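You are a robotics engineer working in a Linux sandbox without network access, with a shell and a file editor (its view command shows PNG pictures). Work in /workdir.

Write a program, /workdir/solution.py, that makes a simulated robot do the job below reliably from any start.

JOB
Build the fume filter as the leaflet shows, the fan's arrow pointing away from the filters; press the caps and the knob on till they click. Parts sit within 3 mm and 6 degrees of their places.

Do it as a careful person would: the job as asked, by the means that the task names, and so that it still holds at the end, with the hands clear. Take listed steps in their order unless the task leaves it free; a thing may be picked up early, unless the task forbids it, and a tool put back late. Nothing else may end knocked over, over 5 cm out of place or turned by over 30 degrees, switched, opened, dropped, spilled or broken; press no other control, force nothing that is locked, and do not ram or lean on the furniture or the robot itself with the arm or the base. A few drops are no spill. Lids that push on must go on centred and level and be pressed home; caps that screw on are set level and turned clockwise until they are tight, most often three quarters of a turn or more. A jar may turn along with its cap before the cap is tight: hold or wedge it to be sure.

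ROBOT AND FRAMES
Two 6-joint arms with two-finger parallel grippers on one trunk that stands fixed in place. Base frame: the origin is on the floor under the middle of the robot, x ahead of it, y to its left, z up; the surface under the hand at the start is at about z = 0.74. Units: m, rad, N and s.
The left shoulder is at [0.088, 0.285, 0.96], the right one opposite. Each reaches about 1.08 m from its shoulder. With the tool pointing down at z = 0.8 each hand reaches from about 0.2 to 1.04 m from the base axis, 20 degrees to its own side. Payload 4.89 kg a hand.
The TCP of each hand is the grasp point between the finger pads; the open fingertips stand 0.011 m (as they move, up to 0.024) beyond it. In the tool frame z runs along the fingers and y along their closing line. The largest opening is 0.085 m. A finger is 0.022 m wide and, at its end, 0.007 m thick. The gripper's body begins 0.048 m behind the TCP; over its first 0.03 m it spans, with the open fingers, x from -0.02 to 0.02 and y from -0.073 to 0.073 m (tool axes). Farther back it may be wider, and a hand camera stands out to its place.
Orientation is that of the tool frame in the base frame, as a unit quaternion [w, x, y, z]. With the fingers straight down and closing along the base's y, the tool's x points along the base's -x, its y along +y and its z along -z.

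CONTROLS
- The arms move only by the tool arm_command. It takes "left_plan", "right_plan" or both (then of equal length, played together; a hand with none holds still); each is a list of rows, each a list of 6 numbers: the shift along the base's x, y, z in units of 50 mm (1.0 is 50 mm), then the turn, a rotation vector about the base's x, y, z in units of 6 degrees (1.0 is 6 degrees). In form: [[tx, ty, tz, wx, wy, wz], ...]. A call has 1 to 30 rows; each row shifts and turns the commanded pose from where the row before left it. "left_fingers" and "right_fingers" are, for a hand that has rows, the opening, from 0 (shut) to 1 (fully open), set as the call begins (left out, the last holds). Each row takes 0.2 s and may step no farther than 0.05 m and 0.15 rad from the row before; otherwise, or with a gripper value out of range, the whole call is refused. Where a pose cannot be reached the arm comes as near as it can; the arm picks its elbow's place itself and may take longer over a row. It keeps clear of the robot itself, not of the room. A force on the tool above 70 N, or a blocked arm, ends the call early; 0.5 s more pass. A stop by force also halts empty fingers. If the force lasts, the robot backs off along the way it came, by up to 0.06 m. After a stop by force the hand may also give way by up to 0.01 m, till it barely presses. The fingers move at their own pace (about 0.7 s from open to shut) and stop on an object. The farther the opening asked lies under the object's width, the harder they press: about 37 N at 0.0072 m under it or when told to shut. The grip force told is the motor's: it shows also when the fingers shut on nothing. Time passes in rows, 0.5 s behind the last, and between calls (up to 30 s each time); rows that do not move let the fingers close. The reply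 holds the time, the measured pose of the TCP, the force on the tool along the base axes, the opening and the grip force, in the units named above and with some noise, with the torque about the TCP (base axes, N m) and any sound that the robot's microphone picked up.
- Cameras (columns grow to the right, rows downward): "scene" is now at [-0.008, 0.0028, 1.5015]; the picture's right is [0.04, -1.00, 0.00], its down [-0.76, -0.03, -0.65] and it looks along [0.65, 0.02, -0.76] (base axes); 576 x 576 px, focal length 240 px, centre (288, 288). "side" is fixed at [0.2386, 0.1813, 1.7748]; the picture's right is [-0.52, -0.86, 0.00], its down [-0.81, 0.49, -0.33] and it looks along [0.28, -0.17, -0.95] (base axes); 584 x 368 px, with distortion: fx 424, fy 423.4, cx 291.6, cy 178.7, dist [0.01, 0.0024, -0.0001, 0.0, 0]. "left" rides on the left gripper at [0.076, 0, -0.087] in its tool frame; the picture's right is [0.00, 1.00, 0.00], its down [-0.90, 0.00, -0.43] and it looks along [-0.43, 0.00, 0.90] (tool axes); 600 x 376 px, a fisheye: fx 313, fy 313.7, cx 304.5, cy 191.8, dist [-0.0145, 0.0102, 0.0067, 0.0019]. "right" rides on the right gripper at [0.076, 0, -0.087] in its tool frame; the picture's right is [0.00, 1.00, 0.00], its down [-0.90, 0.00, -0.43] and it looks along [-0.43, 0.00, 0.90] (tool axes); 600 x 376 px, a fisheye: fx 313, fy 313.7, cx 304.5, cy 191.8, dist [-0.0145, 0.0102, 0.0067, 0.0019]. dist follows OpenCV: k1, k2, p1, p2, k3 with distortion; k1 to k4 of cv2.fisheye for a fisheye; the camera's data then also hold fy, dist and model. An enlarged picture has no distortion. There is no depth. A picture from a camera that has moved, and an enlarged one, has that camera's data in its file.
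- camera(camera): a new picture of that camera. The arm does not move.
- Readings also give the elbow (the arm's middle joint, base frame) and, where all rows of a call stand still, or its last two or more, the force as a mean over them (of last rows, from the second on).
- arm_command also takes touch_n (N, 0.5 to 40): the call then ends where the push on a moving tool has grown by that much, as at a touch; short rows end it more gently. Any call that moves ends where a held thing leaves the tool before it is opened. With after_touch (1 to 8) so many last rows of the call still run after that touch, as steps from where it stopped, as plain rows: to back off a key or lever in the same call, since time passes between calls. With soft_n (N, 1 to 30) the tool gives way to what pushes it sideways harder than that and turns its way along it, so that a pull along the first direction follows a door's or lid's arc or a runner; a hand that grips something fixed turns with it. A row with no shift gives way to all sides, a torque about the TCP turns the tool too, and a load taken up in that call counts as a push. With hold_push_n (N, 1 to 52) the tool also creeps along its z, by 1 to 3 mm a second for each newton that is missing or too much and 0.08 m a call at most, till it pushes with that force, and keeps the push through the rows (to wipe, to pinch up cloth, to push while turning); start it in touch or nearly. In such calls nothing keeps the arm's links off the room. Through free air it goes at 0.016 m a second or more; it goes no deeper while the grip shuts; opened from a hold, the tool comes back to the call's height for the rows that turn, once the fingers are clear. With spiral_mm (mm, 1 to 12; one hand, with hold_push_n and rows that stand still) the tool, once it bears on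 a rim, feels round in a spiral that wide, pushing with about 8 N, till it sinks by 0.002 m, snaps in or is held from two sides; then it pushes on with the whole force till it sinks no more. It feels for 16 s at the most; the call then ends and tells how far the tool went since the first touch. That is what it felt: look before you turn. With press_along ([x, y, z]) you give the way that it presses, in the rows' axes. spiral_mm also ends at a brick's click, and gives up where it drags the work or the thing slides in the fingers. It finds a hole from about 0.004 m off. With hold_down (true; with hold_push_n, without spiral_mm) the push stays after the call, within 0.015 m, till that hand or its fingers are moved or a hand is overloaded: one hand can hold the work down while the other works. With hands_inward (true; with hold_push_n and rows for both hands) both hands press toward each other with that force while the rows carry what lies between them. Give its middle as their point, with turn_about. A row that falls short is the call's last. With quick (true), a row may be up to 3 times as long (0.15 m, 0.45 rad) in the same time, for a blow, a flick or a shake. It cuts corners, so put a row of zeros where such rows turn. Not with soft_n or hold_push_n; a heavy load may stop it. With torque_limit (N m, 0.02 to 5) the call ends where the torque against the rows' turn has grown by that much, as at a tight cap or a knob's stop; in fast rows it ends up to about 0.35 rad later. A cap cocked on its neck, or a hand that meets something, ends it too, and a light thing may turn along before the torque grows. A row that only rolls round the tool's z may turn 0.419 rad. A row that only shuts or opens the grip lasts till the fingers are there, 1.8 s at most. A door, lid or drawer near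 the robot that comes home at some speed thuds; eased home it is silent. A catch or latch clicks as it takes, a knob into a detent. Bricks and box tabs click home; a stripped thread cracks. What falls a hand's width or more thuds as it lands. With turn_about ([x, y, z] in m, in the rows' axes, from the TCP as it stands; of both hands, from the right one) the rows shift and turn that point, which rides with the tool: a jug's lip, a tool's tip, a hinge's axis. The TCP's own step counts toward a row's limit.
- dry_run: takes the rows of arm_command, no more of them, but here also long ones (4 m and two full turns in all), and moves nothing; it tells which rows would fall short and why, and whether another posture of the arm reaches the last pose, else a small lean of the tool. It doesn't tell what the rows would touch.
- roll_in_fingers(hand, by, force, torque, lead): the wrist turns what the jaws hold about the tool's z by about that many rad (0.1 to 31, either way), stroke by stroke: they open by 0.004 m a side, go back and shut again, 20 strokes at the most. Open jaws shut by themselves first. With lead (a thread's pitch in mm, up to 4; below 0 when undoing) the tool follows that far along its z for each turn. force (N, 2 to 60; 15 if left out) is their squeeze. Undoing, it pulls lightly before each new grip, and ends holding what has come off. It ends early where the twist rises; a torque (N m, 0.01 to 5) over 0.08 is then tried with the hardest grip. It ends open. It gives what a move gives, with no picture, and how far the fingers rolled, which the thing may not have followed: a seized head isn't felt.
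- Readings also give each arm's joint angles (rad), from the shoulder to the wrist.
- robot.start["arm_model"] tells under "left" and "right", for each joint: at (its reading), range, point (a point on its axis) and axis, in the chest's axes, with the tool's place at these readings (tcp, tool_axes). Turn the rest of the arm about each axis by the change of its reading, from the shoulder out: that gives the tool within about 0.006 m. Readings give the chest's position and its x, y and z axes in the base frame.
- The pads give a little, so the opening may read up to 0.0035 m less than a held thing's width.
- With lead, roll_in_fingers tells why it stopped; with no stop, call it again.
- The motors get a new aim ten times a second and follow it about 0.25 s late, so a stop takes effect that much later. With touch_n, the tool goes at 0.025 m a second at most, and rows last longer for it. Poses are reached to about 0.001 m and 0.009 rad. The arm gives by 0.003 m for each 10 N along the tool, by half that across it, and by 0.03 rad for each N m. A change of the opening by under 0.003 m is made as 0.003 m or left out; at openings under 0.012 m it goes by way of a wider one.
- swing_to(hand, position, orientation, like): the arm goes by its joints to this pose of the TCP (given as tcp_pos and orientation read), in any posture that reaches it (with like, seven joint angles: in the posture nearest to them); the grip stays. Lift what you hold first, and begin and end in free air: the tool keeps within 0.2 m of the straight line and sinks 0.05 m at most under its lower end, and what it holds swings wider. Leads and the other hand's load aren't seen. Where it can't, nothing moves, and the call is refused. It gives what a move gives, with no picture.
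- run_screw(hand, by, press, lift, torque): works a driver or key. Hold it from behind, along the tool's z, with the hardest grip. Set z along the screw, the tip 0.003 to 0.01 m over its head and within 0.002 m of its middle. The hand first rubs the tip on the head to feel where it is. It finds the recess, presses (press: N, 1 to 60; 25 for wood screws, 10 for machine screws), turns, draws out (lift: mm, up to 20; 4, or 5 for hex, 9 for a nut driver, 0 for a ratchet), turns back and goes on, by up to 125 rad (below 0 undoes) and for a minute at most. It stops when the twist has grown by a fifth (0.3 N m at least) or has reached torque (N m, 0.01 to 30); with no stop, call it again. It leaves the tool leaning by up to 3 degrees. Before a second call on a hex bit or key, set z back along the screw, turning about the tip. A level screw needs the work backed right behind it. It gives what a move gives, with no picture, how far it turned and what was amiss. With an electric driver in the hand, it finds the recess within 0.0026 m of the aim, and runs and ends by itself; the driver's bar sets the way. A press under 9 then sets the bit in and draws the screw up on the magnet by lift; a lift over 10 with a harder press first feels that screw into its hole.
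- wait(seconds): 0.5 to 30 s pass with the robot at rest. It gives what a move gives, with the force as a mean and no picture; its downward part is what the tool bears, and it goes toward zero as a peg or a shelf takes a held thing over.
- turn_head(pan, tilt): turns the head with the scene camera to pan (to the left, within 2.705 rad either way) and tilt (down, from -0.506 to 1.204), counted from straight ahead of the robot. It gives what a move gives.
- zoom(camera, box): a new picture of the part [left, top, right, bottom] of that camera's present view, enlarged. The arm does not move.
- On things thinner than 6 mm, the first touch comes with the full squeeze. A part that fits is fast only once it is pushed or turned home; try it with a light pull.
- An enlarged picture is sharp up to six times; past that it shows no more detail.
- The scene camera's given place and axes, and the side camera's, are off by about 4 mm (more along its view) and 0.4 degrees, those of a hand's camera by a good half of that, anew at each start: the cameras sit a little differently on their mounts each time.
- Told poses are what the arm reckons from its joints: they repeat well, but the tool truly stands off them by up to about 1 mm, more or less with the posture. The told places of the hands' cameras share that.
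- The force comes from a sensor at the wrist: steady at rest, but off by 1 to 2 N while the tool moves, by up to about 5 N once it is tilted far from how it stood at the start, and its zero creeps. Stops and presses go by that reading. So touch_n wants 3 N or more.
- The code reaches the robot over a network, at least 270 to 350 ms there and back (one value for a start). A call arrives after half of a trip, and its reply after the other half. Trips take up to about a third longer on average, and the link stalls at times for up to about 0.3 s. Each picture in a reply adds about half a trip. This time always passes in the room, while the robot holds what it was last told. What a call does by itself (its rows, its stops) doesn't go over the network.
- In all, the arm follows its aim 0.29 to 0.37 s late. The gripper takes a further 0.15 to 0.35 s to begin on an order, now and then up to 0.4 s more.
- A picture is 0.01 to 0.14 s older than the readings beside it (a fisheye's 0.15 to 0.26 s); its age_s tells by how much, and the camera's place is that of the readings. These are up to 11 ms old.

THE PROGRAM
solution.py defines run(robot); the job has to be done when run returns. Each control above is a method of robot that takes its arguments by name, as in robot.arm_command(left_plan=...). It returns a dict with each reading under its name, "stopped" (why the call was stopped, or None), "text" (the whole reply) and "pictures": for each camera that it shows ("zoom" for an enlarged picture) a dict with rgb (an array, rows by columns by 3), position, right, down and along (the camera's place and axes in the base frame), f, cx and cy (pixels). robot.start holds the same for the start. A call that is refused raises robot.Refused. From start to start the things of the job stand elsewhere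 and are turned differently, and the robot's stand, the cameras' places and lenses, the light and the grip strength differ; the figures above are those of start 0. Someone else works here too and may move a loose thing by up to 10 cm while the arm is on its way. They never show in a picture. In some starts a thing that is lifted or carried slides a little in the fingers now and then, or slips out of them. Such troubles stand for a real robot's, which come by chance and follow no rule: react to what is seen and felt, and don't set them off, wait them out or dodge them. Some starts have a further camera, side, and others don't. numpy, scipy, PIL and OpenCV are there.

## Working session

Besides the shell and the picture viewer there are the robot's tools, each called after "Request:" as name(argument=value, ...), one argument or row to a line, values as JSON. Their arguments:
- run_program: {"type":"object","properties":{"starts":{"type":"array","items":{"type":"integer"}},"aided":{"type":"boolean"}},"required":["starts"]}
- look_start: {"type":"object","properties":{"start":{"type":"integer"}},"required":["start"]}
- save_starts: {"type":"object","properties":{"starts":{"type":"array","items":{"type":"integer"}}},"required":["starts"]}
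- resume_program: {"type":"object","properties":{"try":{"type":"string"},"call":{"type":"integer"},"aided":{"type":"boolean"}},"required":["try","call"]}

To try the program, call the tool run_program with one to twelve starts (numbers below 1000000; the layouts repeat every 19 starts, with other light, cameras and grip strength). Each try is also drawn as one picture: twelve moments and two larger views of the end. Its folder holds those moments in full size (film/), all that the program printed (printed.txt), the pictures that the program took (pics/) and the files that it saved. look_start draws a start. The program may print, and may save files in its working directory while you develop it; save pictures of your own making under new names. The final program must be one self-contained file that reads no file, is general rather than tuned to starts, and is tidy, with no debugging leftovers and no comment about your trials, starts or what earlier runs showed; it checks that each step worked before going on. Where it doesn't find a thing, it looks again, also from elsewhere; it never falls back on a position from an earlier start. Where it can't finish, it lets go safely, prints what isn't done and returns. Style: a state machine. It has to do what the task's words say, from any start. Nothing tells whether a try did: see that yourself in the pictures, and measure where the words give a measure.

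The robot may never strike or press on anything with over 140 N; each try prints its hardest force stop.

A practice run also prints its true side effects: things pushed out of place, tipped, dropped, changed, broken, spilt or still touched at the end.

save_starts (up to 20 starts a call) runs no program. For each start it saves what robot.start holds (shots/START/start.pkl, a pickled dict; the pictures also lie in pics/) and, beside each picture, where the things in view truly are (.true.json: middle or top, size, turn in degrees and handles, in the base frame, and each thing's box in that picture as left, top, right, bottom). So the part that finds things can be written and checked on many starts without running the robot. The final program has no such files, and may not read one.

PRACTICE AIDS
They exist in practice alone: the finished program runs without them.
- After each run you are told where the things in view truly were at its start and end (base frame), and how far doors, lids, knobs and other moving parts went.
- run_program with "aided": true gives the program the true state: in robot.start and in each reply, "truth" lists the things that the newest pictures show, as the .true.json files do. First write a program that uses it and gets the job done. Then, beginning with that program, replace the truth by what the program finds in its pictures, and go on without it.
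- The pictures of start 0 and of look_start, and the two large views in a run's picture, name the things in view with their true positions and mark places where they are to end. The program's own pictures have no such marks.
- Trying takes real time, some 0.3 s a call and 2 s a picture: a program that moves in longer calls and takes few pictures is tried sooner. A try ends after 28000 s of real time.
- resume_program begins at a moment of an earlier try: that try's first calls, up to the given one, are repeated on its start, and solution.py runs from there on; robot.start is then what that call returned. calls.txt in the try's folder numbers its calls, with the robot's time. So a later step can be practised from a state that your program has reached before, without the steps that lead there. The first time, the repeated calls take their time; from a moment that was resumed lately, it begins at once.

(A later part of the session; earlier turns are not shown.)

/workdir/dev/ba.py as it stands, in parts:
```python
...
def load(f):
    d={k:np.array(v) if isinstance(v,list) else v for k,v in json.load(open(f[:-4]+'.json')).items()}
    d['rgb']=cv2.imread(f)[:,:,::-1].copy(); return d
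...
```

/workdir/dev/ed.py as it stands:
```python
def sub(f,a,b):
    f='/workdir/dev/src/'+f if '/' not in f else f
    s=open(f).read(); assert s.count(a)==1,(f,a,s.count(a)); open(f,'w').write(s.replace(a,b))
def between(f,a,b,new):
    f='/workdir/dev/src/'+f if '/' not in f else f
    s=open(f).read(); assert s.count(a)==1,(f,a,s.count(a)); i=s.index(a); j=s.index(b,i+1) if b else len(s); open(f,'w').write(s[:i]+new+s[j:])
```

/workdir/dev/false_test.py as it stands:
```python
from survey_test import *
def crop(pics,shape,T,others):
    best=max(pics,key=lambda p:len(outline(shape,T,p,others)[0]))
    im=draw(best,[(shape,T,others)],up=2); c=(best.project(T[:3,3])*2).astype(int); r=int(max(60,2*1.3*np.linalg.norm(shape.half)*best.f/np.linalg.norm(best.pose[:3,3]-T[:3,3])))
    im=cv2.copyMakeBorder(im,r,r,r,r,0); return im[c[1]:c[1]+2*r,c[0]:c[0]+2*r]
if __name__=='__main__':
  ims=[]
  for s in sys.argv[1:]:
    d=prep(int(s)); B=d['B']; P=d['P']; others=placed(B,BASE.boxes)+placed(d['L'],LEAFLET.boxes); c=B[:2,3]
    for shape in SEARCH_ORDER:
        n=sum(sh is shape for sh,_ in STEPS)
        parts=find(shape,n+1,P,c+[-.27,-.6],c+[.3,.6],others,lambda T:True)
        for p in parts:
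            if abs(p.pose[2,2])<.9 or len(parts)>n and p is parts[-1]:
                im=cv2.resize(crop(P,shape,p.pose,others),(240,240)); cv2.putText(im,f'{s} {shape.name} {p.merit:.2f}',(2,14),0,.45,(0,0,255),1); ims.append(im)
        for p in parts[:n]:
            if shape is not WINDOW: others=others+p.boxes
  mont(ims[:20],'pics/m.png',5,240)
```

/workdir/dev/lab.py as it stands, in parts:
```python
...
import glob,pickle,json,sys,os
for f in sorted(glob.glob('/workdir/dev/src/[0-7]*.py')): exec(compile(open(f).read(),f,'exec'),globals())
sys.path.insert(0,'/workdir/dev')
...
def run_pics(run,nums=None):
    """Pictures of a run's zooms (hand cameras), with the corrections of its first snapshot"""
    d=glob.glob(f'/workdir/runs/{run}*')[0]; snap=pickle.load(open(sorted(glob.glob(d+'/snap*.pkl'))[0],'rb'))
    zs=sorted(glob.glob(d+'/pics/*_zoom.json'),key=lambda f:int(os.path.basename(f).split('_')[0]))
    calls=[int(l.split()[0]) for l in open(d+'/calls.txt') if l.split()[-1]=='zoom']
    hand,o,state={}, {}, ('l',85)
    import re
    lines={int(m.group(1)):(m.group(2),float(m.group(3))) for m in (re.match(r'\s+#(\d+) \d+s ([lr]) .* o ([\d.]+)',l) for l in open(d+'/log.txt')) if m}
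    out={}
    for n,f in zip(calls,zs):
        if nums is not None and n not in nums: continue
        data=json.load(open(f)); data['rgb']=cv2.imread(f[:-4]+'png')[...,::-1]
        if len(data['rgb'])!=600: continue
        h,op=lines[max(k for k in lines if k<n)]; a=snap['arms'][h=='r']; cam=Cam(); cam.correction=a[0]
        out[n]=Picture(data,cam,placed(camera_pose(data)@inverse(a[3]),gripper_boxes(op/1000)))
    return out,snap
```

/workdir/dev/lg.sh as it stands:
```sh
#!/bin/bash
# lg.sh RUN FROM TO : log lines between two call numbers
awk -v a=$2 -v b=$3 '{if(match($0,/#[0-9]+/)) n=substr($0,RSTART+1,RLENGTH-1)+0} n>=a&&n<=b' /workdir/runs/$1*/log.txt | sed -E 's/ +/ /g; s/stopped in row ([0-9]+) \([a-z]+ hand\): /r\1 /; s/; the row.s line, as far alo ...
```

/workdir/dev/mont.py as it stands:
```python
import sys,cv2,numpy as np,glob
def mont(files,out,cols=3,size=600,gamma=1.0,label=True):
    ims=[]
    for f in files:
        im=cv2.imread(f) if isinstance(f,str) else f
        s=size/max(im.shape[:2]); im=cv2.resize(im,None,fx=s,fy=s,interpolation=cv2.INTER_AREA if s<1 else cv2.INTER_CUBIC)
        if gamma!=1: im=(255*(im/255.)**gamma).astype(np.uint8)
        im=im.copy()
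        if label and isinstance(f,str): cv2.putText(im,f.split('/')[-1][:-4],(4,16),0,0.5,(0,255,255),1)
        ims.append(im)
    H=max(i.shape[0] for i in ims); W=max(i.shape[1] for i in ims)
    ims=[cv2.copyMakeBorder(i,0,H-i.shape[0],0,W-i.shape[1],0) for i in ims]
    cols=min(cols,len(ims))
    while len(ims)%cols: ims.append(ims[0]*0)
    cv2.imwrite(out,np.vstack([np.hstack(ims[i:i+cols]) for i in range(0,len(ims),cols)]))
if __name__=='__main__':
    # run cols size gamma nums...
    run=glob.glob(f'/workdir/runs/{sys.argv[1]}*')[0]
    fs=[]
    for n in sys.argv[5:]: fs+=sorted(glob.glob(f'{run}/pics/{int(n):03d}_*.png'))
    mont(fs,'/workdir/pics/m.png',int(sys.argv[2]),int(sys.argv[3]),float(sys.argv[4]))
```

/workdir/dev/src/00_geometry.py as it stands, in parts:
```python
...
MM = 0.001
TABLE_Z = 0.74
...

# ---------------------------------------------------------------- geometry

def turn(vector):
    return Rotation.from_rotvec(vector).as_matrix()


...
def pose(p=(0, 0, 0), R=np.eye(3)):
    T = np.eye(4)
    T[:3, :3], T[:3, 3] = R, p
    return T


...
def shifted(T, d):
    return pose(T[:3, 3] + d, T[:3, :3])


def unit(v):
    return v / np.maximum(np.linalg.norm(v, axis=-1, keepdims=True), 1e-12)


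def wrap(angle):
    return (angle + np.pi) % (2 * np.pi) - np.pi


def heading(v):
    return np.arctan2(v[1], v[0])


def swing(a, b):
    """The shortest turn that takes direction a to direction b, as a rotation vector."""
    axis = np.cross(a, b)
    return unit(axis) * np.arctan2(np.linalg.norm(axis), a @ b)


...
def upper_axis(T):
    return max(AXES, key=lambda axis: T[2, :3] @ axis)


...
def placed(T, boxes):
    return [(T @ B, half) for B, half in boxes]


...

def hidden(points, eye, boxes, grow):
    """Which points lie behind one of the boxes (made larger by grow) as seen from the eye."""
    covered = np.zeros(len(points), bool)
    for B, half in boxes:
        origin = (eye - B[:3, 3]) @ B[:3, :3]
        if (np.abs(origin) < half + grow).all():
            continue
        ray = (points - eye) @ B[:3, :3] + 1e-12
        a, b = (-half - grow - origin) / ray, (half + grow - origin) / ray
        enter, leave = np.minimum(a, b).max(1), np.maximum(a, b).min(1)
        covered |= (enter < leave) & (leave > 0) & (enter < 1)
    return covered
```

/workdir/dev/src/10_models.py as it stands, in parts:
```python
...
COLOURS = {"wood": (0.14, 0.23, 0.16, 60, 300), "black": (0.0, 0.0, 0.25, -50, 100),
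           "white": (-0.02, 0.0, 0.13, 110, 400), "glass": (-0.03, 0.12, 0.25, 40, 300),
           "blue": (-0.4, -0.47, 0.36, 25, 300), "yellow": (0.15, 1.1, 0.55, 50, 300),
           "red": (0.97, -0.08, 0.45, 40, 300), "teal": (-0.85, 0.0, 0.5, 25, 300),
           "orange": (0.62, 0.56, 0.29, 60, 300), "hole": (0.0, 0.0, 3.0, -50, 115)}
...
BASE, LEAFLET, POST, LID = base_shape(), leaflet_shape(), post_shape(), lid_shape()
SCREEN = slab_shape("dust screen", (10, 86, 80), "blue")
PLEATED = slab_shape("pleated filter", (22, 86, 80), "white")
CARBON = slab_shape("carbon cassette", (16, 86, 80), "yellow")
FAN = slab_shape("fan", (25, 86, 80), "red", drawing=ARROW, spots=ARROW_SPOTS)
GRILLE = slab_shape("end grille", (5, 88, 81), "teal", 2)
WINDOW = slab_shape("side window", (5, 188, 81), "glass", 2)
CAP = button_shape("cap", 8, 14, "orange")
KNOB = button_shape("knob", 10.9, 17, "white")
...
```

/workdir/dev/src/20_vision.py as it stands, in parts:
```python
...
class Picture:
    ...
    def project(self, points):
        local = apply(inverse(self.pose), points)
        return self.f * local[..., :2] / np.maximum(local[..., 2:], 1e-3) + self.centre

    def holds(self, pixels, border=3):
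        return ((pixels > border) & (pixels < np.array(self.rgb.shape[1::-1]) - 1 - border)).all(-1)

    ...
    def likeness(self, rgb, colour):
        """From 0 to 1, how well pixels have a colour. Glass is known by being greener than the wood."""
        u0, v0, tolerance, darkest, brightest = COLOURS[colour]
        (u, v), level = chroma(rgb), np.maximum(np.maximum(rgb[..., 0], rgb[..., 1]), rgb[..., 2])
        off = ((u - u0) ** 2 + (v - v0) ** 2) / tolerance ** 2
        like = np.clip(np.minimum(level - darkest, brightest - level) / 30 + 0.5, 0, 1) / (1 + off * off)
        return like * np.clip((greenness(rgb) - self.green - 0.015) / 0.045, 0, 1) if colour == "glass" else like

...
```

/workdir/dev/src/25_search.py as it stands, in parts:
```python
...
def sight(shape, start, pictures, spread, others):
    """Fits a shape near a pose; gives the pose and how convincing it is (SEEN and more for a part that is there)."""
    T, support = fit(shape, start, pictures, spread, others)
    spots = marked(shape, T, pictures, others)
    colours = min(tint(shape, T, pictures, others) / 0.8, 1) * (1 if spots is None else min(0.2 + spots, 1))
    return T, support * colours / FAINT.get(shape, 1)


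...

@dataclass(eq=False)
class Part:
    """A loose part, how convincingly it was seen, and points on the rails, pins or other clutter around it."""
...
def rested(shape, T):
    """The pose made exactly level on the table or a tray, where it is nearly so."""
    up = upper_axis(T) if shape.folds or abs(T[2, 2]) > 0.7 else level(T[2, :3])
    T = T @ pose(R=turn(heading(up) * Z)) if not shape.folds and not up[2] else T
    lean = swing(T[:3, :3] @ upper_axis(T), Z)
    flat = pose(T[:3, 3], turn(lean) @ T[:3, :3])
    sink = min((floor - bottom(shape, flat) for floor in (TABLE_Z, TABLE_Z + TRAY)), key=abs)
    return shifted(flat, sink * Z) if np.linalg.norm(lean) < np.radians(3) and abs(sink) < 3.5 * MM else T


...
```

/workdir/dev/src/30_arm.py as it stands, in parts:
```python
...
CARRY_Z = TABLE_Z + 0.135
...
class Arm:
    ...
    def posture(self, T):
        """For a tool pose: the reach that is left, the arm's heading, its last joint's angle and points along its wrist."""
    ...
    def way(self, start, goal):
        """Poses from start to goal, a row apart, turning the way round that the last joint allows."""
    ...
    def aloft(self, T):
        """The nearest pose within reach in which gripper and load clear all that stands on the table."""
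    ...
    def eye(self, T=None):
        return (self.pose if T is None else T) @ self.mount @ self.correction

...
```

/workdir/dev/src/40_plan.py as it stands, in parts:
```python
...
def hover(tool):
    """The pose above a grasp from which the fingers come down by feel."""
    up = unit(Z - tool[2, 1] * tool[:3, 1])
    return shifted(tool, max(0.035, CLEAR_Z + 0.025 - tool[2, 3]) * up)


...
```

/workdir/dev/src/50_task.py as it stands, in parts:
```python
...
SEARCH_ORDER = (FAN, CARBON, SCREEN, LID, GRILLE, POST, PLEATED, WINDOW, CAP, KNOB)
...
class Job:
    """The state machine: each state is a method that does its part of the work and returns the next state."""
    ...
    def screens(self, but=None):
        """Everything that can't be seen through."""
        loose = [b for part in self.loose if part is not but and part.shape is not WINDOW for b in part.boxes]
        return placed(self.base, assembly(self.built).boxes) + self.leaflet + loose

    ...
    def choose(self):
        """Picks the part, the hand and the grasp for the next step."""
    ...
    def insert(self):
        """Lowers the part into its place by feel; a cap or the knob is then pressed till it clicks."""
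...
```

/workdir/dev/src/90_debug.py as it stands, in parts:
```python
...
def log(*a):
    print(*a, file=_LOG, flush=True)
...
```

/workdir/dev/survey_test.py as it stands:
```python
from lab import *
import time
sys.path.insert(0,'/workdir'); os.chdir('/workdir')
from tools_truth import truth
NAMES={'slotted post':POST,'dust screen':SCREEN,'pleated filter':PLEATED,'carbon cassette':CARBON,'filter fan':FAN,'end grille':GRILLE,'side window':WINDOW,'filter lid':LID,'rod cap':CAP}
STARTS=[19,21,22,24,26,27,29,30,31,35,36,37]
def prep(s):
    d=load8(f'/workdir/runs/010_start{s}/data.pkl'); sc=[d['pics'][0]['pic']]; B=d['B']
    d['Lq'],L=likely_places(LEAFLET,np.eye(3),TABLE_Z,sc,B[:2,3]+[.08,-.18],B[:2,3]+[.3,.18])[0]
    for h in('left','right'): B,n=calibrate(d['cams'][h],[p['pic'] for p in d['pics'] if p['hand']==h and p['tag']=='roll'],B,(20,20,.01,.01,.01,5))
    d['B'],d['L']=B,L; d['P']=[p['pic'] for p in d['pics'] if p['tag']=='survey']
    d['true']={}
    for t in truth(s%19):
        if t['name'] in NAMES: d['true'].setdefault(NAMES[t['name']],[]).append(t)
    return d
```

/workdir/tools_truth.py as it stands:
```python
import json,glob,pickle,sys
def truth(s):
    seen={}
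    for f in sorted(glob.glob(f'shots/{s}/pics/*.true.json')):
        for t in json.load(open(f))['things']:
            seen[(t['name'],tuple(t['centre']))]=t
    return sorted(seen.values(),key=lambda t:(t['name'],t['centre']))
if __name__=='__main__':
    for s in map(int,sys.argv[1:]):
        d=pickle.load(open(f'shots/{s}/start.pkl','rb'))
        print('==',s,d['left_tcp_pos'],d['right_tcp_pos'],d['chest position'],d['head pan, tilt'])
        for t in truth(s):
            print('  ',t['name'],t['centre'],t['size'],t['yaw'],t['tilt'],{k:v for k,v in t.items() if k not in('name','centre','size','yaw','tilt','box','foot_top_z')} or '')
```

```bash
cd /workdir; python3 dev/sum.py 013; grep -h stock runs/013_start42/log.txt | cut -c1-900 | head -8
```

```text
013_start41 19 built #605 1420s cpu105
   2 post #93: r0 a.80 h0.3 c.76 HIGH0.83
   7 cassette #222: l10 a.96 RECOVER#229height 37.3 at [ 710. 427. 829. -127. 128. 0.] SEARCH#230 l10 a.96 h-0.0 c.94
   8 fan #263: l10 a.95 MISS 22.6 h-0.7 c.92
   12 window #388: r0 a.84 RECOVER#396height 36.7 at [ 900. -251. 829. -0. -0. -176.] SEARCH#397 r1 a.91 slid(0.38>0.72 x-2 z-4 r1) h22.5 c.88
   13 lid #434: r10 a.96 slid(0.23>0.86 x1 z6 r-1) h0.0 c.93
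   16 cap #530: l0 a.89 slid(0.39>0.69 x1 z2 r1) snap h-2.7 c.71
013_start42 3 built #233 687s cpu165
   3 post #117: r0 a.82 thud RECOVER#125height 123.6 at [683. 125. 916. -0. 0. 94.] SEARCH#126 SEARCH#133 SEARCH#140 SEARCH#147 SEARCH#153 SEARCH#160 SEARCH#167 SEARCH#173 SEARCH#180 SEARCH#187 SEARCH#193 SEARCH#200 SEARCH#207 SEARCH#213 SEARCH#220 SEARCH#227 SEARCH#233
013_start47 18 built #727 1854s cpu197
   17 cap #517: l45> a.88 l45> a.06 l45> a.05 l45> a.05 l45> a.05 l45> a.05 l45> a.06 l45> a.04 l45> a.05 l45> a.05 slid(0.44>0.53 x4 z-0 r1) l0 a.89 snap h-4.2 c.69
   18 knob #618: l20> a.80 l45> a.00 l45> a.01 l45> a.93 l45> a.93 l45> a.91 l45> a.90 l45> a.93 l45> a.96 l45> a.90 l45> a.99 l45> a.88 l45> a.96 l45> a.92 l45> a.92 l45> a.95 l45>
   stock [ 720.   27.  740.] new: fan 0.83 [558, 354, 789, 0, 0, 90] | carbon cassette 0.79 [558, 424, 789, 0, 0, 90] | carbon cassette 0.76 [693, 254, 789, 0, 0, 90] | dust screen 0.86 [558, 284, 789, 0, 0, 90] | lid 0.85 [522, -276, 763, 0, 0, 89] | end grille 0.75 [558, 224, 790, 0, 0, 90] | end grille 0.71 [693, 419, 790, 0, 0, 90] | post 0.74 [634, -188, 790, 0, 0, 80] | post 0.74 [633, -248, 790, 0, 0, -3] | post 0.70 [632, -309, 790, 0, 0, 4] | post 0.68 [631, -369, 790, 0, 0, 10] | pleated filter 0.72 [665, 383, 789, 0, 0, 85] | side window 0.49 [690, -280, 790, 0, 0, 179] | side window 0.45 [745, -263, 785, -4, 2, 178] | cap 0.85 [472, 446, 756, 0, 0, 0] | cap 0.76 [481, 192, 756, 0, 0, 0] | cap 0.74 [467, 379, 756, 0, 0, 0] | cap 0.72 [656, 344, 756, 0, 0, 0] | knob 0.79 [666, 178, 751, 68, -70, 68] gone: []
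   stock [ 683.  125.  916.] new: knob 0.53 [656, 65, 773, -1, -89, -1] gone: ['knob']
   stock [ 700. -283.  740.] new: side window 0.75 [740, -281, 790, 0, 0, 179] gone: ['side window']
   stock [ 670.   27.  740.] new:  gone: []
   stock [ 700.  337.  740.] new:  gone: []
   stock [ 700. -283.  740.] new:  gone: []
   stock [ 670.   27.  740.] new:  gone: []
   stock [ 700.  337.  740.] new:  gone: []
```

```bash
cd /workdir && dev/lg.sh 013_start42 121 126 200; dev/lg.sh 013_start47 517 545 150; cat > dev/zm.py <<'EOF'
"""zm.py RUN cols size gamma calls... : montage of the zoom pictures taken in these calls (or the next zoom after)"""
import sys,glob,os
sys.path.insert(0,'/workdir/dev')
from mont import *
d=glob.glob(f'/workdir/runs/{sys.argv[1]}*')[0]
zs=sorted(glob.glob(d+'/pics/*_zoom.png'),key=lambda f:int(os.path.basename(f).split('_')[0]))
calls=[int(l.split()[0]) for l in open(d+'/calls.txt') if l.split()[-1]=='zoom']
ims=[]
for a in sys.argv[5:]:
    if a[0]=='f': fs=sorted(glob.glob(f'{d}/fit{int(a[1:]):04d}_*')); ims+=fs; continue
    n,f=next((n,f) for n,f in zip(calls,zs) if n>=int(a)); im=cv2.imread(f); cv2.putText(im,str(n),(4,30),0,1,(0,0,255),2); ims.append(im)
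mont(ims,'/workdir/pics/m.png',int(sys.argv[2]),int(sys.argv[3]),float(sys.argv[4]))
EOF
python3 dev/zm.py 013_start42 3 420 0.7 127 130 132; cp pics/m.png pics/m1.png;  python3 dev/zm.py 013_start47 5 260 0.8 517 526 532 536 540 620 628 634 650 660
```

```text
 #121 311s r 11r touch_n=5 [ 634.4 -188.6 832.8] F [-0.1 0.4 0.2] o 31.3 
grip [3 post] #121 311s cpu 58 
 #122 314s r 5r fingers=0.0 [ 634.3 -188.6 832.8] F [-0.2 -0.1 0.4] o 20.0 
 #123 315s r 1r [ 634.3 -188.6 832.8] F [-0.3 0.1 0.5] o 20.0 
 #124 317s r 6r [ 634.3 -188.7 872.6] F [ 0.1 0.2 -1.2] o 20.0 
carry [3 post] #124 317s cpu 58 
 #125 320s r 15r [ 682.9 125. 959. ] F [-0.5 -0.1 0.4] o 0.0 r13 the held thing left the tool; the commanded pose is now the measured one heard: thud
recover [3 post] #125 320s cpu 58 height 123.6 at [683. 125. 916. -0. 0. 94.]
 #126 322s r 5r [ 683.2 125.2 988.9] F [-0.1 0.4 -0.4] o 0.0 
search [3 post] #126 322s cpu 58 
 fit#517 assembly s=2 q=0.61 [-0.02 0.07 -0.07 -0. 0.03 0.13]
 fit#517 cap s=0.6 q=0.81 [-0.05 -0.15 -0.02 0.02 0.05 -0.01]
 fit#517 cap s=1 q=0.81 [-0.08 -0.13 -4.99 0.09 0.25 -0.17]
choose [17 cap] #517 1202s cpu 103 
approach [17 cap] #517 1202s cpu 108 left cost 16.0 final False tilt 45 at [ 499. 75. 747. 127. -127. -0.]
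 #518 1212s l 15r fingers=1.0 [499. -77.7 905.2] F [ 1. 4.1 -0.7] o 85.3 
 fit#519 cap s=4 q=0.74 [-0.07 -1.45 0.03 -0.46 0.15 0.02]
 merit=0.88
 #520 1216s l 10r fingers=0.32 [ 499.2 59.9 870.3] F [ 1.2 3.5 -0.3] o 27.3 
 settled 0 [ 0.37 0.1 0.3 ] [ 0.08 -0.15 -0.08]
 #521 1222s l 27r touch_n=5 [ 498.9 60.1 766.5] F [ 0.8 4. 0.2] o 27.3 
grip [17 cap] #521 1222s cpu 109 
 #522 1225s l 5r fingers=0.0 [ 498.9 60. 766.6] F [ 0.8 4.3 0.6] o 15.9 
 #523 1226s l 1r [ 498.9 60. 766.6] F [ 0.8 4.1 0.3] o 15.9 
 #524 1228s l 6r [ 498.9 60.2 806.7] F [ 1.8 4. -1.6] o 15.9 
set_down [17 cap] #524 1228s cpu 109 
 #525 1233s l 21r [455.9 -53.4 899.4] F [-0.2 -3. 0.4] o 15.9 
 fit#526 cap s=0.6 q=0.69 [ 0.73 0.82 0.43 0.03 0.02 0.01]
 fit#526 cap s=4 q=0.69 [ 0.49 0.76 0.85 0.01 0.09 0.01]
 fit#526 cap s=4 q=0.72 [-4.41 0.75 -4.15 0. 0.35 0. ]
 fit#526 cap s=4 q=0.28 [ 4. -0.6 -1.62 0. 2.59 -0.01]
 #527 1236s l 9r [455. -53.1 792.7] F [-1.1 -2.5 0.5] o 15.9 
 settled 0 [-0.32 0.21 0.15] [ 0.03 0.27 -0.06]
 #528 1241s l 19r touch_n=4 [454.7 -53. 764.4] F [-1.2 -3. 2. ] o 15.9 r18 TOUCH 
 #529 1243s l 5r fingers=0.32 [454.6 -53. 764.4] F [-1.3 -2.7 1.1] o 26.7 
 #530 1244s l 1r [454.6 -53. 764.4] F [-1.4 -2.7 1. ] o 26.7 
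 #531 1246s l 4r [454.6 -53.2 803.9] F [-0.6 -3.8 -0.4] o 26.7 
choose [17 cap] #531 1246s cpu 109 
approach [17 cap] #531 1246s cpu 113 left cost 8.0 final False tilt 45 at [465. -69. 748. 47. 81. -47.]
 #532 1255s l 21r fingers=1.0 [ 489.5 -134.1 905.2] F [ 0.5 2.7 0. ] o 85.3 
 fit#533 cap s=4 q=0.90 [ 1.84 0.61 0.09 0.47 0.26 -1.05]
 merit=1.06
 #534 1261s l 30r fingers=0.32 [ 413.7 -21.5 1016.2] F [ 2.9 3.6 0.6] o 26.4 left hand out of reach, approached as far as the arm can: row 18 (row 18:
 #535 1263s l 9r fingers=0.32 [419.6 -28.4 976.6] F [ 2.2 3.6 0.9] o 26.4 left hand out of reach, approached as far as the arm can: row 3 (row 3: join
 #536 1265s l 24r fingers=0.32 [ 413.2 -19. 1002.6] F [ 3.5 3.8 0.5] o 26.4 left hand out of reach, approached as far as the arm can: row 5 (row 5: th
 #537 1266s l 3r [ 413.3 -19. 1002.3] F [ 3.6 4. 0.6] o 26.4 left hand out of reach, approached as far as the arm can: row 1 (row 1: the arm would mee
choose [17 cap] #537 1266s cpu 113 
approach [17 cap] #537 1266s cpu 117 left cost 8.0 final False tilt 45 at [467. -69. 748. 48. 81. -48.]
 #538 1275s l 24r fingers=1.0 [ 488.8 -135.1 905.3] F [ 0.6 2.7 -0.2] o 85.3 
 fit#539 cap s=4 q=0.89 [-0.27 -0.34 0.1 0.42 0.23 0.16]
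 merit=1.05
 #540 1281s l 30r fingers=0.32 [ 412.3 -20.6 1017.3] F [ 2.7 3.3 -0.2] o 26.4 left hand out of reach, approached as far as the arm can: row 19 (row 19
 #541 1283s l 9r fingers=0.32 [418.7 -28.3 976.4] F [ 1.8 4.3 0.4] o 26.4 left hand out of reach, approached as far as the arm can: row 3 (row 3: join
 #542 1285s l 24r fingers=0.32 [ 412.8 -18.9 1001.9] F [ 3.2 3.8 0.4] o 26.4 left hand out of reach, approached as far as the arm can: row 5 (row 5: t
 #543 1286s l 3r [ 413.1 -18.6 1001.5] F [ 3.1 3.6 0.4] o 26.4 left hand out of reach, approached as far as the arm can: row 1 (row 1: the arm would m
choose [17 cap] #543 1286s cpu 117 
approach [17 cap] #543 1286s cpu 120 left cost 8.0 final False tilt 45 at [467. -69. 748. 47. 81. -47.]
 #544 1296s l 24r fingers=1.0 [ 489. -135.1 904.7] F [ 0.4 2.4 0.4] o 85.3 
 fit#545 cap s=4 q=0.89 [ 0.17 0.16 0.09 0.4 0.22 -0.07]
 merit=1.05
```

View /workdir/pics/m1.png

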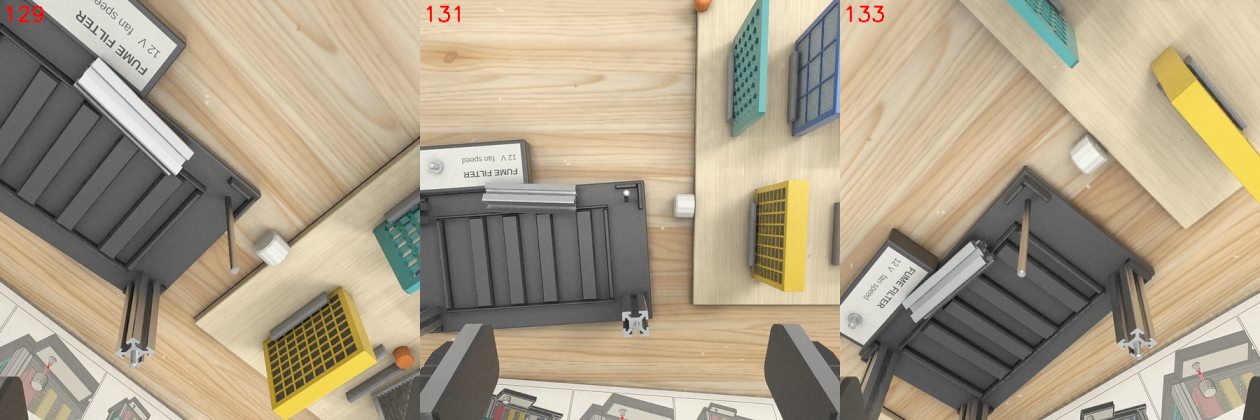

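View /workdir/pics/m.png

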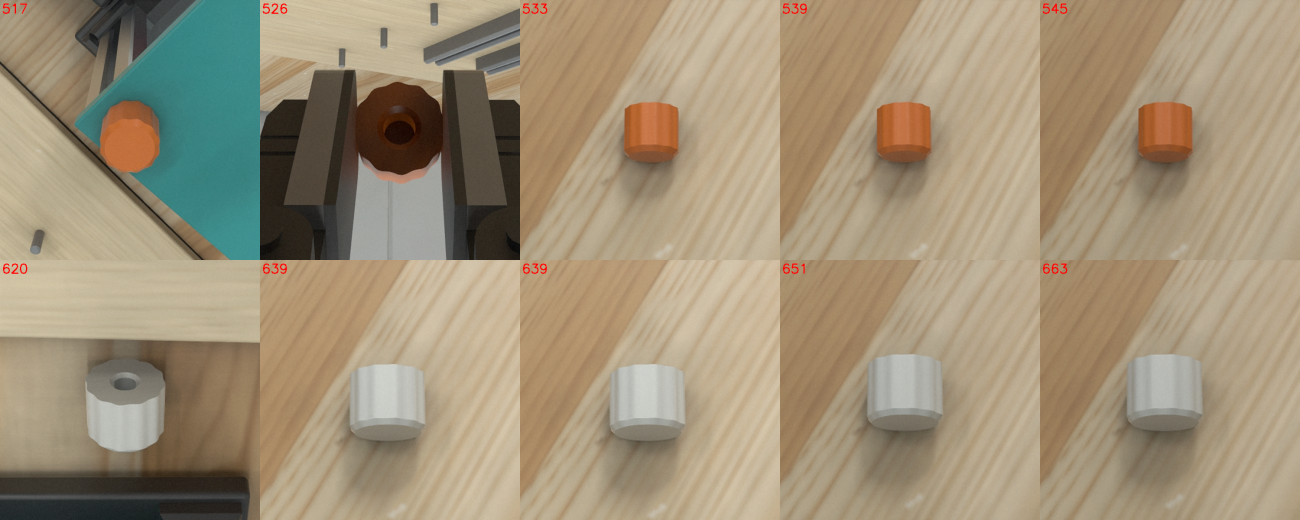

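```bash
cd /workdir && grep -h "out of reach" runs/013*/log.txt | sed -E 's/ +/ /g' | cut -c1-420 | sed -n '1,4p;38,42p'; grep -c "out of reach" runs/013*/log.txt; python3 - <<'EOF'
import pickle,json
d=pickle.load(open('/workdir/shots/0/start.pkl','rb'))
print(json.dumps(d['arm_model']['left'])); print([k for k in d]); print(d['text'][-700:])
EOF
cat dev/reach.py | head -60
```

```text
 #534 1261s l 30r fingers=0.32 [ 413.7 -21.5 1016.2] F [ 2.9 3.6 0.6] o 26.4 left hand out of reach, approached as far as the arm can: row 18 (row 18: the arm would meet the robot's body; short by 0.004 m and 0.07 rad)
 #535 1263s l 9r fingers=0.32 [419.6 -28.4 976.6] F [ 2.2 3.6 0.9] o 26.4 left hand out of reach, approached as far as the arm can: row 3 (row 3: joint 3 at its end (1 is at the shoulder); short by 0.041 m and 0.0 rad)
 #536 1265s l 24r fingers=0.32 [ 413.2 -19. 1002.6] F [ 3.5 3.8 0.5] o 26.4 left hand out of reach, approached as far as the arm can: row 5 (row 5: the arm would meet the robot's body; short by 0.004 m and 0.052 rad)
 #537 1266s l 3r [ 413.3 -19. 1002.3] F [ 3.6 4. 0.6] o 26.4 left hand out of reach, approached as far as the arm can: row 1 (row 1: the arm would meet the robot's body; short by 0.02 m and 0.0 rad)
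 #647 1597s l 9r fingers=0.38 [418.2 -25.5 982.3] F [ 2.3 3.5 0. ] o 32.8 left hand out of reach, approached as far as the arm can: row 3 (row 3: joint 3 at its end (1 is at the shoulder); short by 0.041 m and 0.0 rad)
 #648 1599s l 23r fingers=0.38 [ 412.8 -17.1 1003.4] F [ 3.2 3.8 0.3] o 32.8 left hand out of reach, approached as far as the arm can: row 5 (row 5: the arm would meet the robot's body; short by 0.009 m and 0.105 rad)
 #649 1600s l 3r [ 412.8 -17.1 1003.3] F [ 3.3 3.6 0.3] o 32.8 left hand out of reach, approached as far as the arm can: row 1 (row 1: the arm would meet the robot's body; short by 0.02 m and 0.0 rad)
 #652 1616s l 30r fingers=0.38 [ 411.6 -17.3 1021.2] F [ 2.7 3.4 0. ] o 32.8 left hand out of reach, approached as far as the arm can: row 19 (row 19: the arm would meet the robot's body; short by 0.006 m and 0.105 rad)
 #653 1617s l 9r fingers=0.38 [418.7 -25.3 981.8] F [ 2.9 4.1 0.6] o 32.8 left hand out of reach, approached as far as the arm can: row 3 (row 3: joint 3 at its end (1 is at the shoulder); short by 0.041 m and 0.0 rad)
runs/013_start41/log.txt:0
runs/013_start42/log.txt:0
runs/013_start47/log.txt:92
{"at": [-0.20106, 0.09285, 0.0, 1.71531, 1.80816, 1.57062, -0.20124], "range": [[-2.96706, 2.96706], [-1.65806, 1.95477], [0.0, 0.0], [0.03491, 2.86234], [-1.15192, 4.76475], [-2.96706, 2.96706], [-3.05433, 3.05433]], "point": [[0.06, 0.42, 0.0], [0.0876, 0.2848, 0.0], [0.0876, 0.2848, 0.0], [0.1, 0.421, 0.4232], [0.4733, 0.4971, 0.331], [0.4987, 0.3727, 0.331], [0.5967, 0.3927, 0.231]], "axis": [[0.0, 0.0, -1.0], [-0.1998, 0.9798, 0.0], [0.0, 0.0, 0.0], [-0.1998, 0.9798, 0.0], [0.1998, -0.9798, 0.0], [0.9798, 0.1998, 0.0002], [-0.0002, 0.0001, 1.0]], "slides": [false, false, false, false, false, false, false], "tcp": [0.5967, 0.3926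, 0.089], "tool_axes": [[-1.0, 0.0001, -0.0002], [0.0001, 1.0, -0.0001], [0.0002, -0.0001, -1.0]]}
['stopped', 'text', 't', 'left_tcp_pos', 'left_orientation', 'left_ft_force', 'left_ft_torque', 'left_opening', 'left_grasp_force', 'left_joint angles', 'left_elbow', 'right_tcp_pos', 'right_orientation', 'right_ft_force', 'right_ft_torque', 'right_opening', 'right_grasp_force', 'right_joint angles', 'right_elbow', 'chest position', 'chest axes', 'head pan, tilt', 'pictures', 'arm_model']
0.5969, 0.3927, 1.049]
left_orientation: [0.0, 0.0, 1.0, 0.0]
left_ft_force: [0.0, 0.0, 0.0]
left_ft_torque: [0.0, 0.0, 0.0]
left_opening: 0.0853
left_grasp_force: 0.2
left_joint angles: [-0.201, 0.093, 0.0, 1.716, 1.808, 1.571, -0.201]
left_elbow: [0.0999, 0.421, 1.3829]
right_tcp_pos: [0.5562, -0.0695, 1.0879]
right_orientation: [0.0, 0.0, 1.0, 0.0]
right_ft_force: [0.0, 0.0, 0.0]
right_ft_torque: [0.0, 0.0, 0.0]
right_opening: 0.0853
right_grasp_force: 0.0
right_joint angles: [0.393, 0.244, 0.0, 1.436, 1.681, 1.571, 0.393]
right_elbow: [0.152, -0.3742, 1.3721]
chest position: [-0.0, 0.0, 0.9602]
chest axes: [[1.0, 0.0, 0.0], [0.0, 1.0, 0.0], [0.0, 0.0, 1.0]]
head pan, tilt: [0.035, 0.867]
import sys; sys.path.insert(0,'/workdir')
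import numpy as np,pickle
from tools_truth import truth
for s in range(19):
    T=truth(s); d=pickle.load(open(f'/workdir/shots/{s}/start.pkl','rb'))
    S={h:np.array(d['arm_model'][h]['point'][0][:2]) for h in('left','right')}
    b=[t for t in T if t['name']=='filter base'][0]
    a=np.radians(b['yaw']); ex=np.array([np.cos(a),np.sin(a)]); ey=np.array([-np.sin(a),np.cos(a)])
    c=np.array(b['centre'][:2])+0.022*ey
    D=lambda h,p: np.linalg.norm(np.array(p[:2])-S[h])
    rods=[c+sx*.1*ex+sy*.05*ey for sx in(-1,1) for sy in(-1,1)]
    f=lambda h,ps:' '.join('%.2f'%D(h,p) for p in ps)
    far=lambda h,names:max(D(h,t['centre']) for t in T if t['name'] in names)
    print(s,'c',c.round(2),b['yaw'],'| rods R',f('right',rods),'L',f('left',rods),'| ctr R %.2f L %.2f'%(D('right',c),D('left',c)),'| trayL %.2f trayR %.2f'%(far('left',['end grille','pleated filter','carbon cassette']),far('right',['side window'])))
m=d['arm_model']['left']; P=np.array(m['point'])
print(np.linalg.norm(P[3]-P[1]),np.linalg.norm(P[4]-P[3]),np.linalg.norm(P[5]-P[4]),np.linalg.norm(P[6]-P[5]),S)
```

```bash
cd /workdir && cat >> dev/lab.py <<'EOF'
SH=dict(BASE=BASE, POST=POST, LID=LID, SCREEN=SCREEN, PLEATED=PLEATED, CARBON=CARBON, FAN=FAN, GRILLE=GRILLE, WINDOW=WINDOW, CAP=CAP, KNOB=KNOB)
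class FakeRobot:
    class Refused(Exception): pass
    def __init__(s): s.start=pickle.load(open('/workdir/shots/0/start.pkl','rb'))
def job_at(run,n):
    """a Job as it was at the last snapshot at or before call n"""
    d=glob.glob(f'/workdir/runs/{run}*')[0]; f=[f for f in sorted(glob.glob(d+'/snap*.pkl')) if int(f[-8:-4])<=n][-1]
    snap=pickle.load(open(f,'rb')); job=Job(FakeRobot())
    job.base,job.leaflet=snap['base'],snap['leaflet']; job.loose=[Part(SH[s],T,m,c) for s,T,m,c in snap['loose']]; job.ready=True
    job.built,job.steps=([(SH[s],T) for s,T in snap[k]] for k in('built','steps'))
    for arm,a in zip(job.arms,snap['arms']):
        arm.correction,arm.middle,arm.mount,arm.keep_out,arm.shoulder=a[0],a[1],a[3],job.leaflet,a[4]; arm.pose=arm.aloft(arm.rest)
    return job
EOF
cat > /tmp/t.py <<'EOF'
from lab import *
job=job_at('013_start47',531); job.choose(); m=job.move; arm=m.arm
tool=m.start@m.grasp.tool
look=arm.aloft(shifted(tool, max(CARRY_Z - tool[2, 3] + 0.03, 0.06) / tool[2, 2] * tool[:3, 2]))
for n,T in(('tool',tool),('hover',hover(tool)),('look',look)): print(n,T[:3,3]*1000,T[:3,2],np.array(arm.posture(T)[:3]),arm.posture(T)[3][[0,-1]].ravel())
up,over=arm.aloft(look),arm.aloft(hover(tool))
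for T in [arm.aloft(T) for T in arm.way(up,over)][::3]: print(T[:3,3]*1000,T[:3,2],np.array(arm.posture(T)[:3]))
EOF
dev/py /tmp/t.py; sed -n 532,536p runs/013_start47/calls.txt | cut -c1-200
```

```text
tool [471.73 -81.02 766.49] [-0.35  0.61 -0.71] [ 0.08 -0.75 -0.21] [ 0.48 -0.21  1.01  0.64 -0.03  1.01]
hover [471.73 -81.02 870.  ] [-0.35  0.61 -0.71] [ 0.07 -0.75 -0.21] [ 0.48 -0.21  1.11  0.64 -0.03  1.11]
look [ 489.42 -134.65  905.  ] [-0.35  0.61 -0.71] [ 0.01 -0.78 -0.19] [ 0.5  -0.26  1.15  0.67 -0.09  1.15]
[ 480.58 -107.84  902.45] [-0.35  0.61 -0.71] [ 0.03 -0.77 -0.2 ]
532 1255.4 s arm_command
533 1255.7 s zoom
534 1261.4 s arm_command
535 1263.0 s arm_command
536 1265.0 s arm_command
```

```bash
cd /workdir
cat > /tmp/e4.py <<'EOF'
import sys; sys.path.insert(0,'/workdir/dev')
from ed import *
between('25_search.py','    up = upper_axis(T) if shape.folds','    lean = swing(','''    if not shape.folds and abs(T[2, 2]) < 0.7:
        T = T @ pose(R=turn(wrap(4 * heading(T[2, :3])) / 4 * Z))
''')
between('00_geometry.py','def hidden(','\n\n# ----------' if False else None,'''def entry(eye, rays, boxes, grow):
    """After how many of their lengths the rays from the eye enter one of the boxes (made larger by grow)."""
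    first = np.full(len(rays), np.inf)
    for B, half in boxes:
        origin = (eye - B[:3, 3]) @ B[:3, :3]
        if (np.abs(origin) < half + grow).all():
            continue
        local = rays @ B[:3, :3] + 1e-12
        a, b = (-half - grow - origin) / local, (half + grow - origin) / local
        enter, leave = np.minimum(a, b).max(1), np.maximum(a, b).min(1)
        first = np.where((enter < leave) & (leave > 0), np.minimum(first, enter), first)
    return first


def hidden(points, eye, boxes, grow):
    return entry(eye, points - eye, boxes, grow) < 1


''')
sub('25_search.py','@dataclass(eq=False)\nclass Part:','''class Blot:
    """Where a picture has a colour, at a quarter of its size, and how far it sees before known things stand in the way."""

    def __init__(self, picture, colour, others):
        side, C = len(picture.rgb) // 4, picture.pose
        self.picture, self.side, self.eye = picture, side, C[:3, 3]
        self.like = cv2.resize(picture.likeness(picture.rgb, colour), (side, side), interpolation=cv2.INTER_AREA)
        pixels = np.mgrid[:side, :side][::-1].reshape(2, -1).T * 4 + 1.5
        rays = unit(np.c_[(pixels - picture.centre) / picture.f, np.ones(len(pixels))] @ C[:3, :3].T)
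        self.depth = entry(self.eye, rays, picture.blockers + list(others), 1 * MM)

    def read(self, points, blur):
        """The colour's likeness around the points, and which of them are in view."""
        pixels, far = self.picture.project(points), np.linalg.norm(points - self.eye, axis=1)
        cells = np.clip(pixels / 4 + 0.125, 0, self.side - 1).astype(int) @ [1, self.side]
        like = cv2.GaussianBlur(self.like, (0, 0), blur * self.picture.f / 4 / np.median(far))
        return like.ravel()[cells], self.picture.holds(pixels) & (far < self.depth[cells])

    def borders(self, edges, places, turns, gap):
        """For many poses at once, how well the outline formed by these edges borders the colour."""
        rays = edges[:, :3] - np.einsum("ni,nij->nj", self.eye - places, turns)[:, None]
        n, m = np.nonzero(np.einsum("nmi,mi->nm", rays, edges[:, 6:9]) * np.einsum("nmi,mi->nm", rays, edges[:, 9:12]) < 0)
        out = unit(np.cross(edges[m, 3:6], rays[n, m]))
        out *= np.sign((out * (edges[m, 6:9] + edges[m, 9:12])).sum(1))[:, None]
        points, out = (np.einsum("nij,nj->ni", turns[n], v) for v in (edges[m, :3] + edges[m, 12:13] * out, out))
        (inside, seen), (outside, _) = (self.read(places[n] + points + s * gap * out, 0.7 * gap) for s in (-1, 1))
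        return np.bincount(n, (inside - outside) * seen, len(places)) / (np.bincount(n, seen, len(places)) + 0.1 * len(edges))


def tumbled(shape, pictures, low, high, others, count):
    """Rough poses of a shape that lies any way at all: random draws around blots of its colour, narrowed step by step."""
    blots, rng, size = [Blot(picture, shape.colour, others) for picture in pictures], np.random.default_rng(0), shape.half.max()
    grid = np.mgrid[low[0]:high[0]:0.005, low[1]:high[1]:0.005, TABLE_Z + 0.005:TABLE_Z + 0.125:0.005].reshape(3, -1).T
    likes, seen = np.array([blot.read(grid, 0.3 * size) for blot in blots]).transpose(1, 0, 2)
    hope = np.exp((np.log(likes + 0.02) * seen).sum(0) / np.maximum(seen.sum(0), 1)) * np.clip(seen.sum(0) - 1, 0, 2) ** 0.3
    plain = shape.edges[(shape.edges[:, 13] == 0) & (shape.edges[:, 14] == list(COLOURS).index(shape.colour))]
    lengths = np.cumsum(np.linalg.norm(plain[:, 3:6], axis=1))
    edges, found = plain[np.searchsorted(lengths, np.linspace(0.01, 0.99, 60) * lengths[-1])], []
    for _ in range(count):
        if hope.max() < 0.15:
            break
        seed = grid[hope.argmax()]
        hope[np.linalg.norm(grid - seed, axis=1) < size + 0.015] = 0
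        places, turns = seed + rng.normal(size=(12000, 3)) * 0.3 * size, Rotation.random(12000, rng).as_matrix()
        for gap, keep in ((4.5, 400), (3.5, 200), (2.5, 100), (2, 60), (1.5, 60)):
            sunk = TABLE_Z - 2 * MM - (places[:, 2] + (turns[:, 2] @ edges[:, :3].T).min(1))
            places = places + np.maximum(sunk, 0)[:, None] * Z
            score = np.mean([blot.borders(edges, places, turns, gap * MM) for blot in blots], axis=0)
            best = np.argsort(-score)[:keep]
            kept, copies = [(score[i], pose(places[i], turns[i])) for i in best], np.tile(best, 3000 // keep)
            jolt = rng.normal(size=(len(copies), 6)) * (np.arange(len(copies)) >= keep)[:, None] * 0.6 * gap * MM
            places, turns = places[copies] + jolt[:, :3], turn(jolt[:, 3:] * 1.5 / size) @ turns[copies]
        found.append(kept[0])
    return found


@dataclass(eq=False)
class Part:''')
EOF
python3 /tmp/e4.py; cat > dev/tumble_test.py <<'EOF'
from false_test import *
def show_hits(shape,P,low,high,others,tag,ims,n=3):
    t0=time.time(); res=[]
    for sc,T in tumbled(shape,P,low,high,others,n):
        T2,m=sight(shape,T,P,(3,3,3,5,5,5),others); res.append((m,sc,T2,np.degrees(np.arccos(min(1,np.abs(T2[2,:3]).max())))))
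    print(tag,shape.name,f'{time.time()-t0:.0f}s',' | '.join(f'm{m:.2f} s{sc:.2f} lean{l:.0f}' for m,sc,T,l in res),flush=True)
    if res:
        m,sc,T,l=max(res,key=lambda r:r[0]); im=cv2.resize(crop(P,shape,T,others),(200,200)); cv2.putText(im,f'{tag} {m:.2f}',(2,14),0,.45,(0,0,255),1); ims.append(im)
if __name__=='__main__':
    ims=[]
    job=job_at('013_start42',125); job.loose=[p for p in job.loose if p.shape is not POST]
    P=list(run_pics('013_start42',range(127,134))[0].values()); c=np.array([.683,.125])
    show_hits(POST,P,c-.19,c+.19,job.screens(),'42',ims)
    for s in sys.argv[1:]:
        d=prep(int(s)); B=d['B']; fixed=placed(B,BASE.boxes)+placed(d['L'],LEAFLET.boxes)
        known=[(sh,pose(t['centre'],turn(np.radians(t['yaw'])*Z)@(turn(np.pi/2*Y) if t['tilt']>80 else np.eye(3)))) for sh,ts in d['true'].items() for t in ts]
        for shape in SEARCH_ORDER[:-1]:
            T=next(T for sh,T in known if sh is shape); c=T[:2,3]+[.03,-.02]
            others=fixed+[b for sh,K in known if K is not T and sh is not WINDOW for b in placed(K,sh.boxes)]
            P=d['P'][:3] if np.linalg.norm(d['P'][1].pose[:2,3]-c)<np.linalg.norm(d['P'][4].pose[:2,3]-c) else d['P'][3:]
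            show_hits(shape,P,c-.15,c+.15,others,s,ims,2)
    mont(ims,'pics/m.png',7,200)
EOF
time dev/py dev/tumble_test.py 24 26
```

```text
42 post 3s m0.40 s0.25 lean20 | m0.27 s0.19 lean3 | m0.26 s0.25 lean26
24 fan 2s m0.13 s0.33 lean2 | m0.12 s0.36 lean2
24 carbon cassette 2s m0.62 s0.31 lean0 | m0.31 s0.20 lean4
24 dust screen 2s m0.60 s0.24 lean2 | m0.52 s0.31 lean5
24 lid 2s m0.23 s0.30 lean32 | m0.23 s0.26 lean10
24 end grille 2s m0.55 s0.28 lean0 | m0.57 s0.30 lean2
24 post 2s m0.18 s0.13 lean8 | m0.10 s0.19 lean3
24 pleated filter 2s m0.35 s0.17 lean12 | m0.44 s0.22 lean19
24 side window 2s m0.24 s0.16 lean44 | m0.20 s0.16 lean39
24 cap 2s m0.14 s0.53 lean7 | m0.72 s0.47 lean8
26 fan 2s m0.12 s0.29 lean28 | m0.19 s0.31 lean0
26 carbon cassette 2s m0.86 s0.36 lean0 | m0.00 s0.20 lean5
26 dust screen 2s m0.50 s0.30 lean21 | m0.83 s0.35 lean0
26 lid 2s m0.86 s0.27 lean0 | m0.46 s0.30 lean1
26 end grille 2s m0.54 s0.30 lean11 | m0.77 s0.28 lean0
26 post 2s m0.11 s0.15 lean2 | m0.14 s0.15 lean6
26 pleated filter 2s m0.38 s0.19 lean39 | m0.28 s0.20 lean29
26 side window 2s m0.32 s0.18 lean19 | m0.14 s0.14 lean18
26 cap 2s m0.15 s0.55 lean4 | m0.15 s0.55 lean5
real	0m48.330s
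user	1m24.575s
sys	0m1.083s
```

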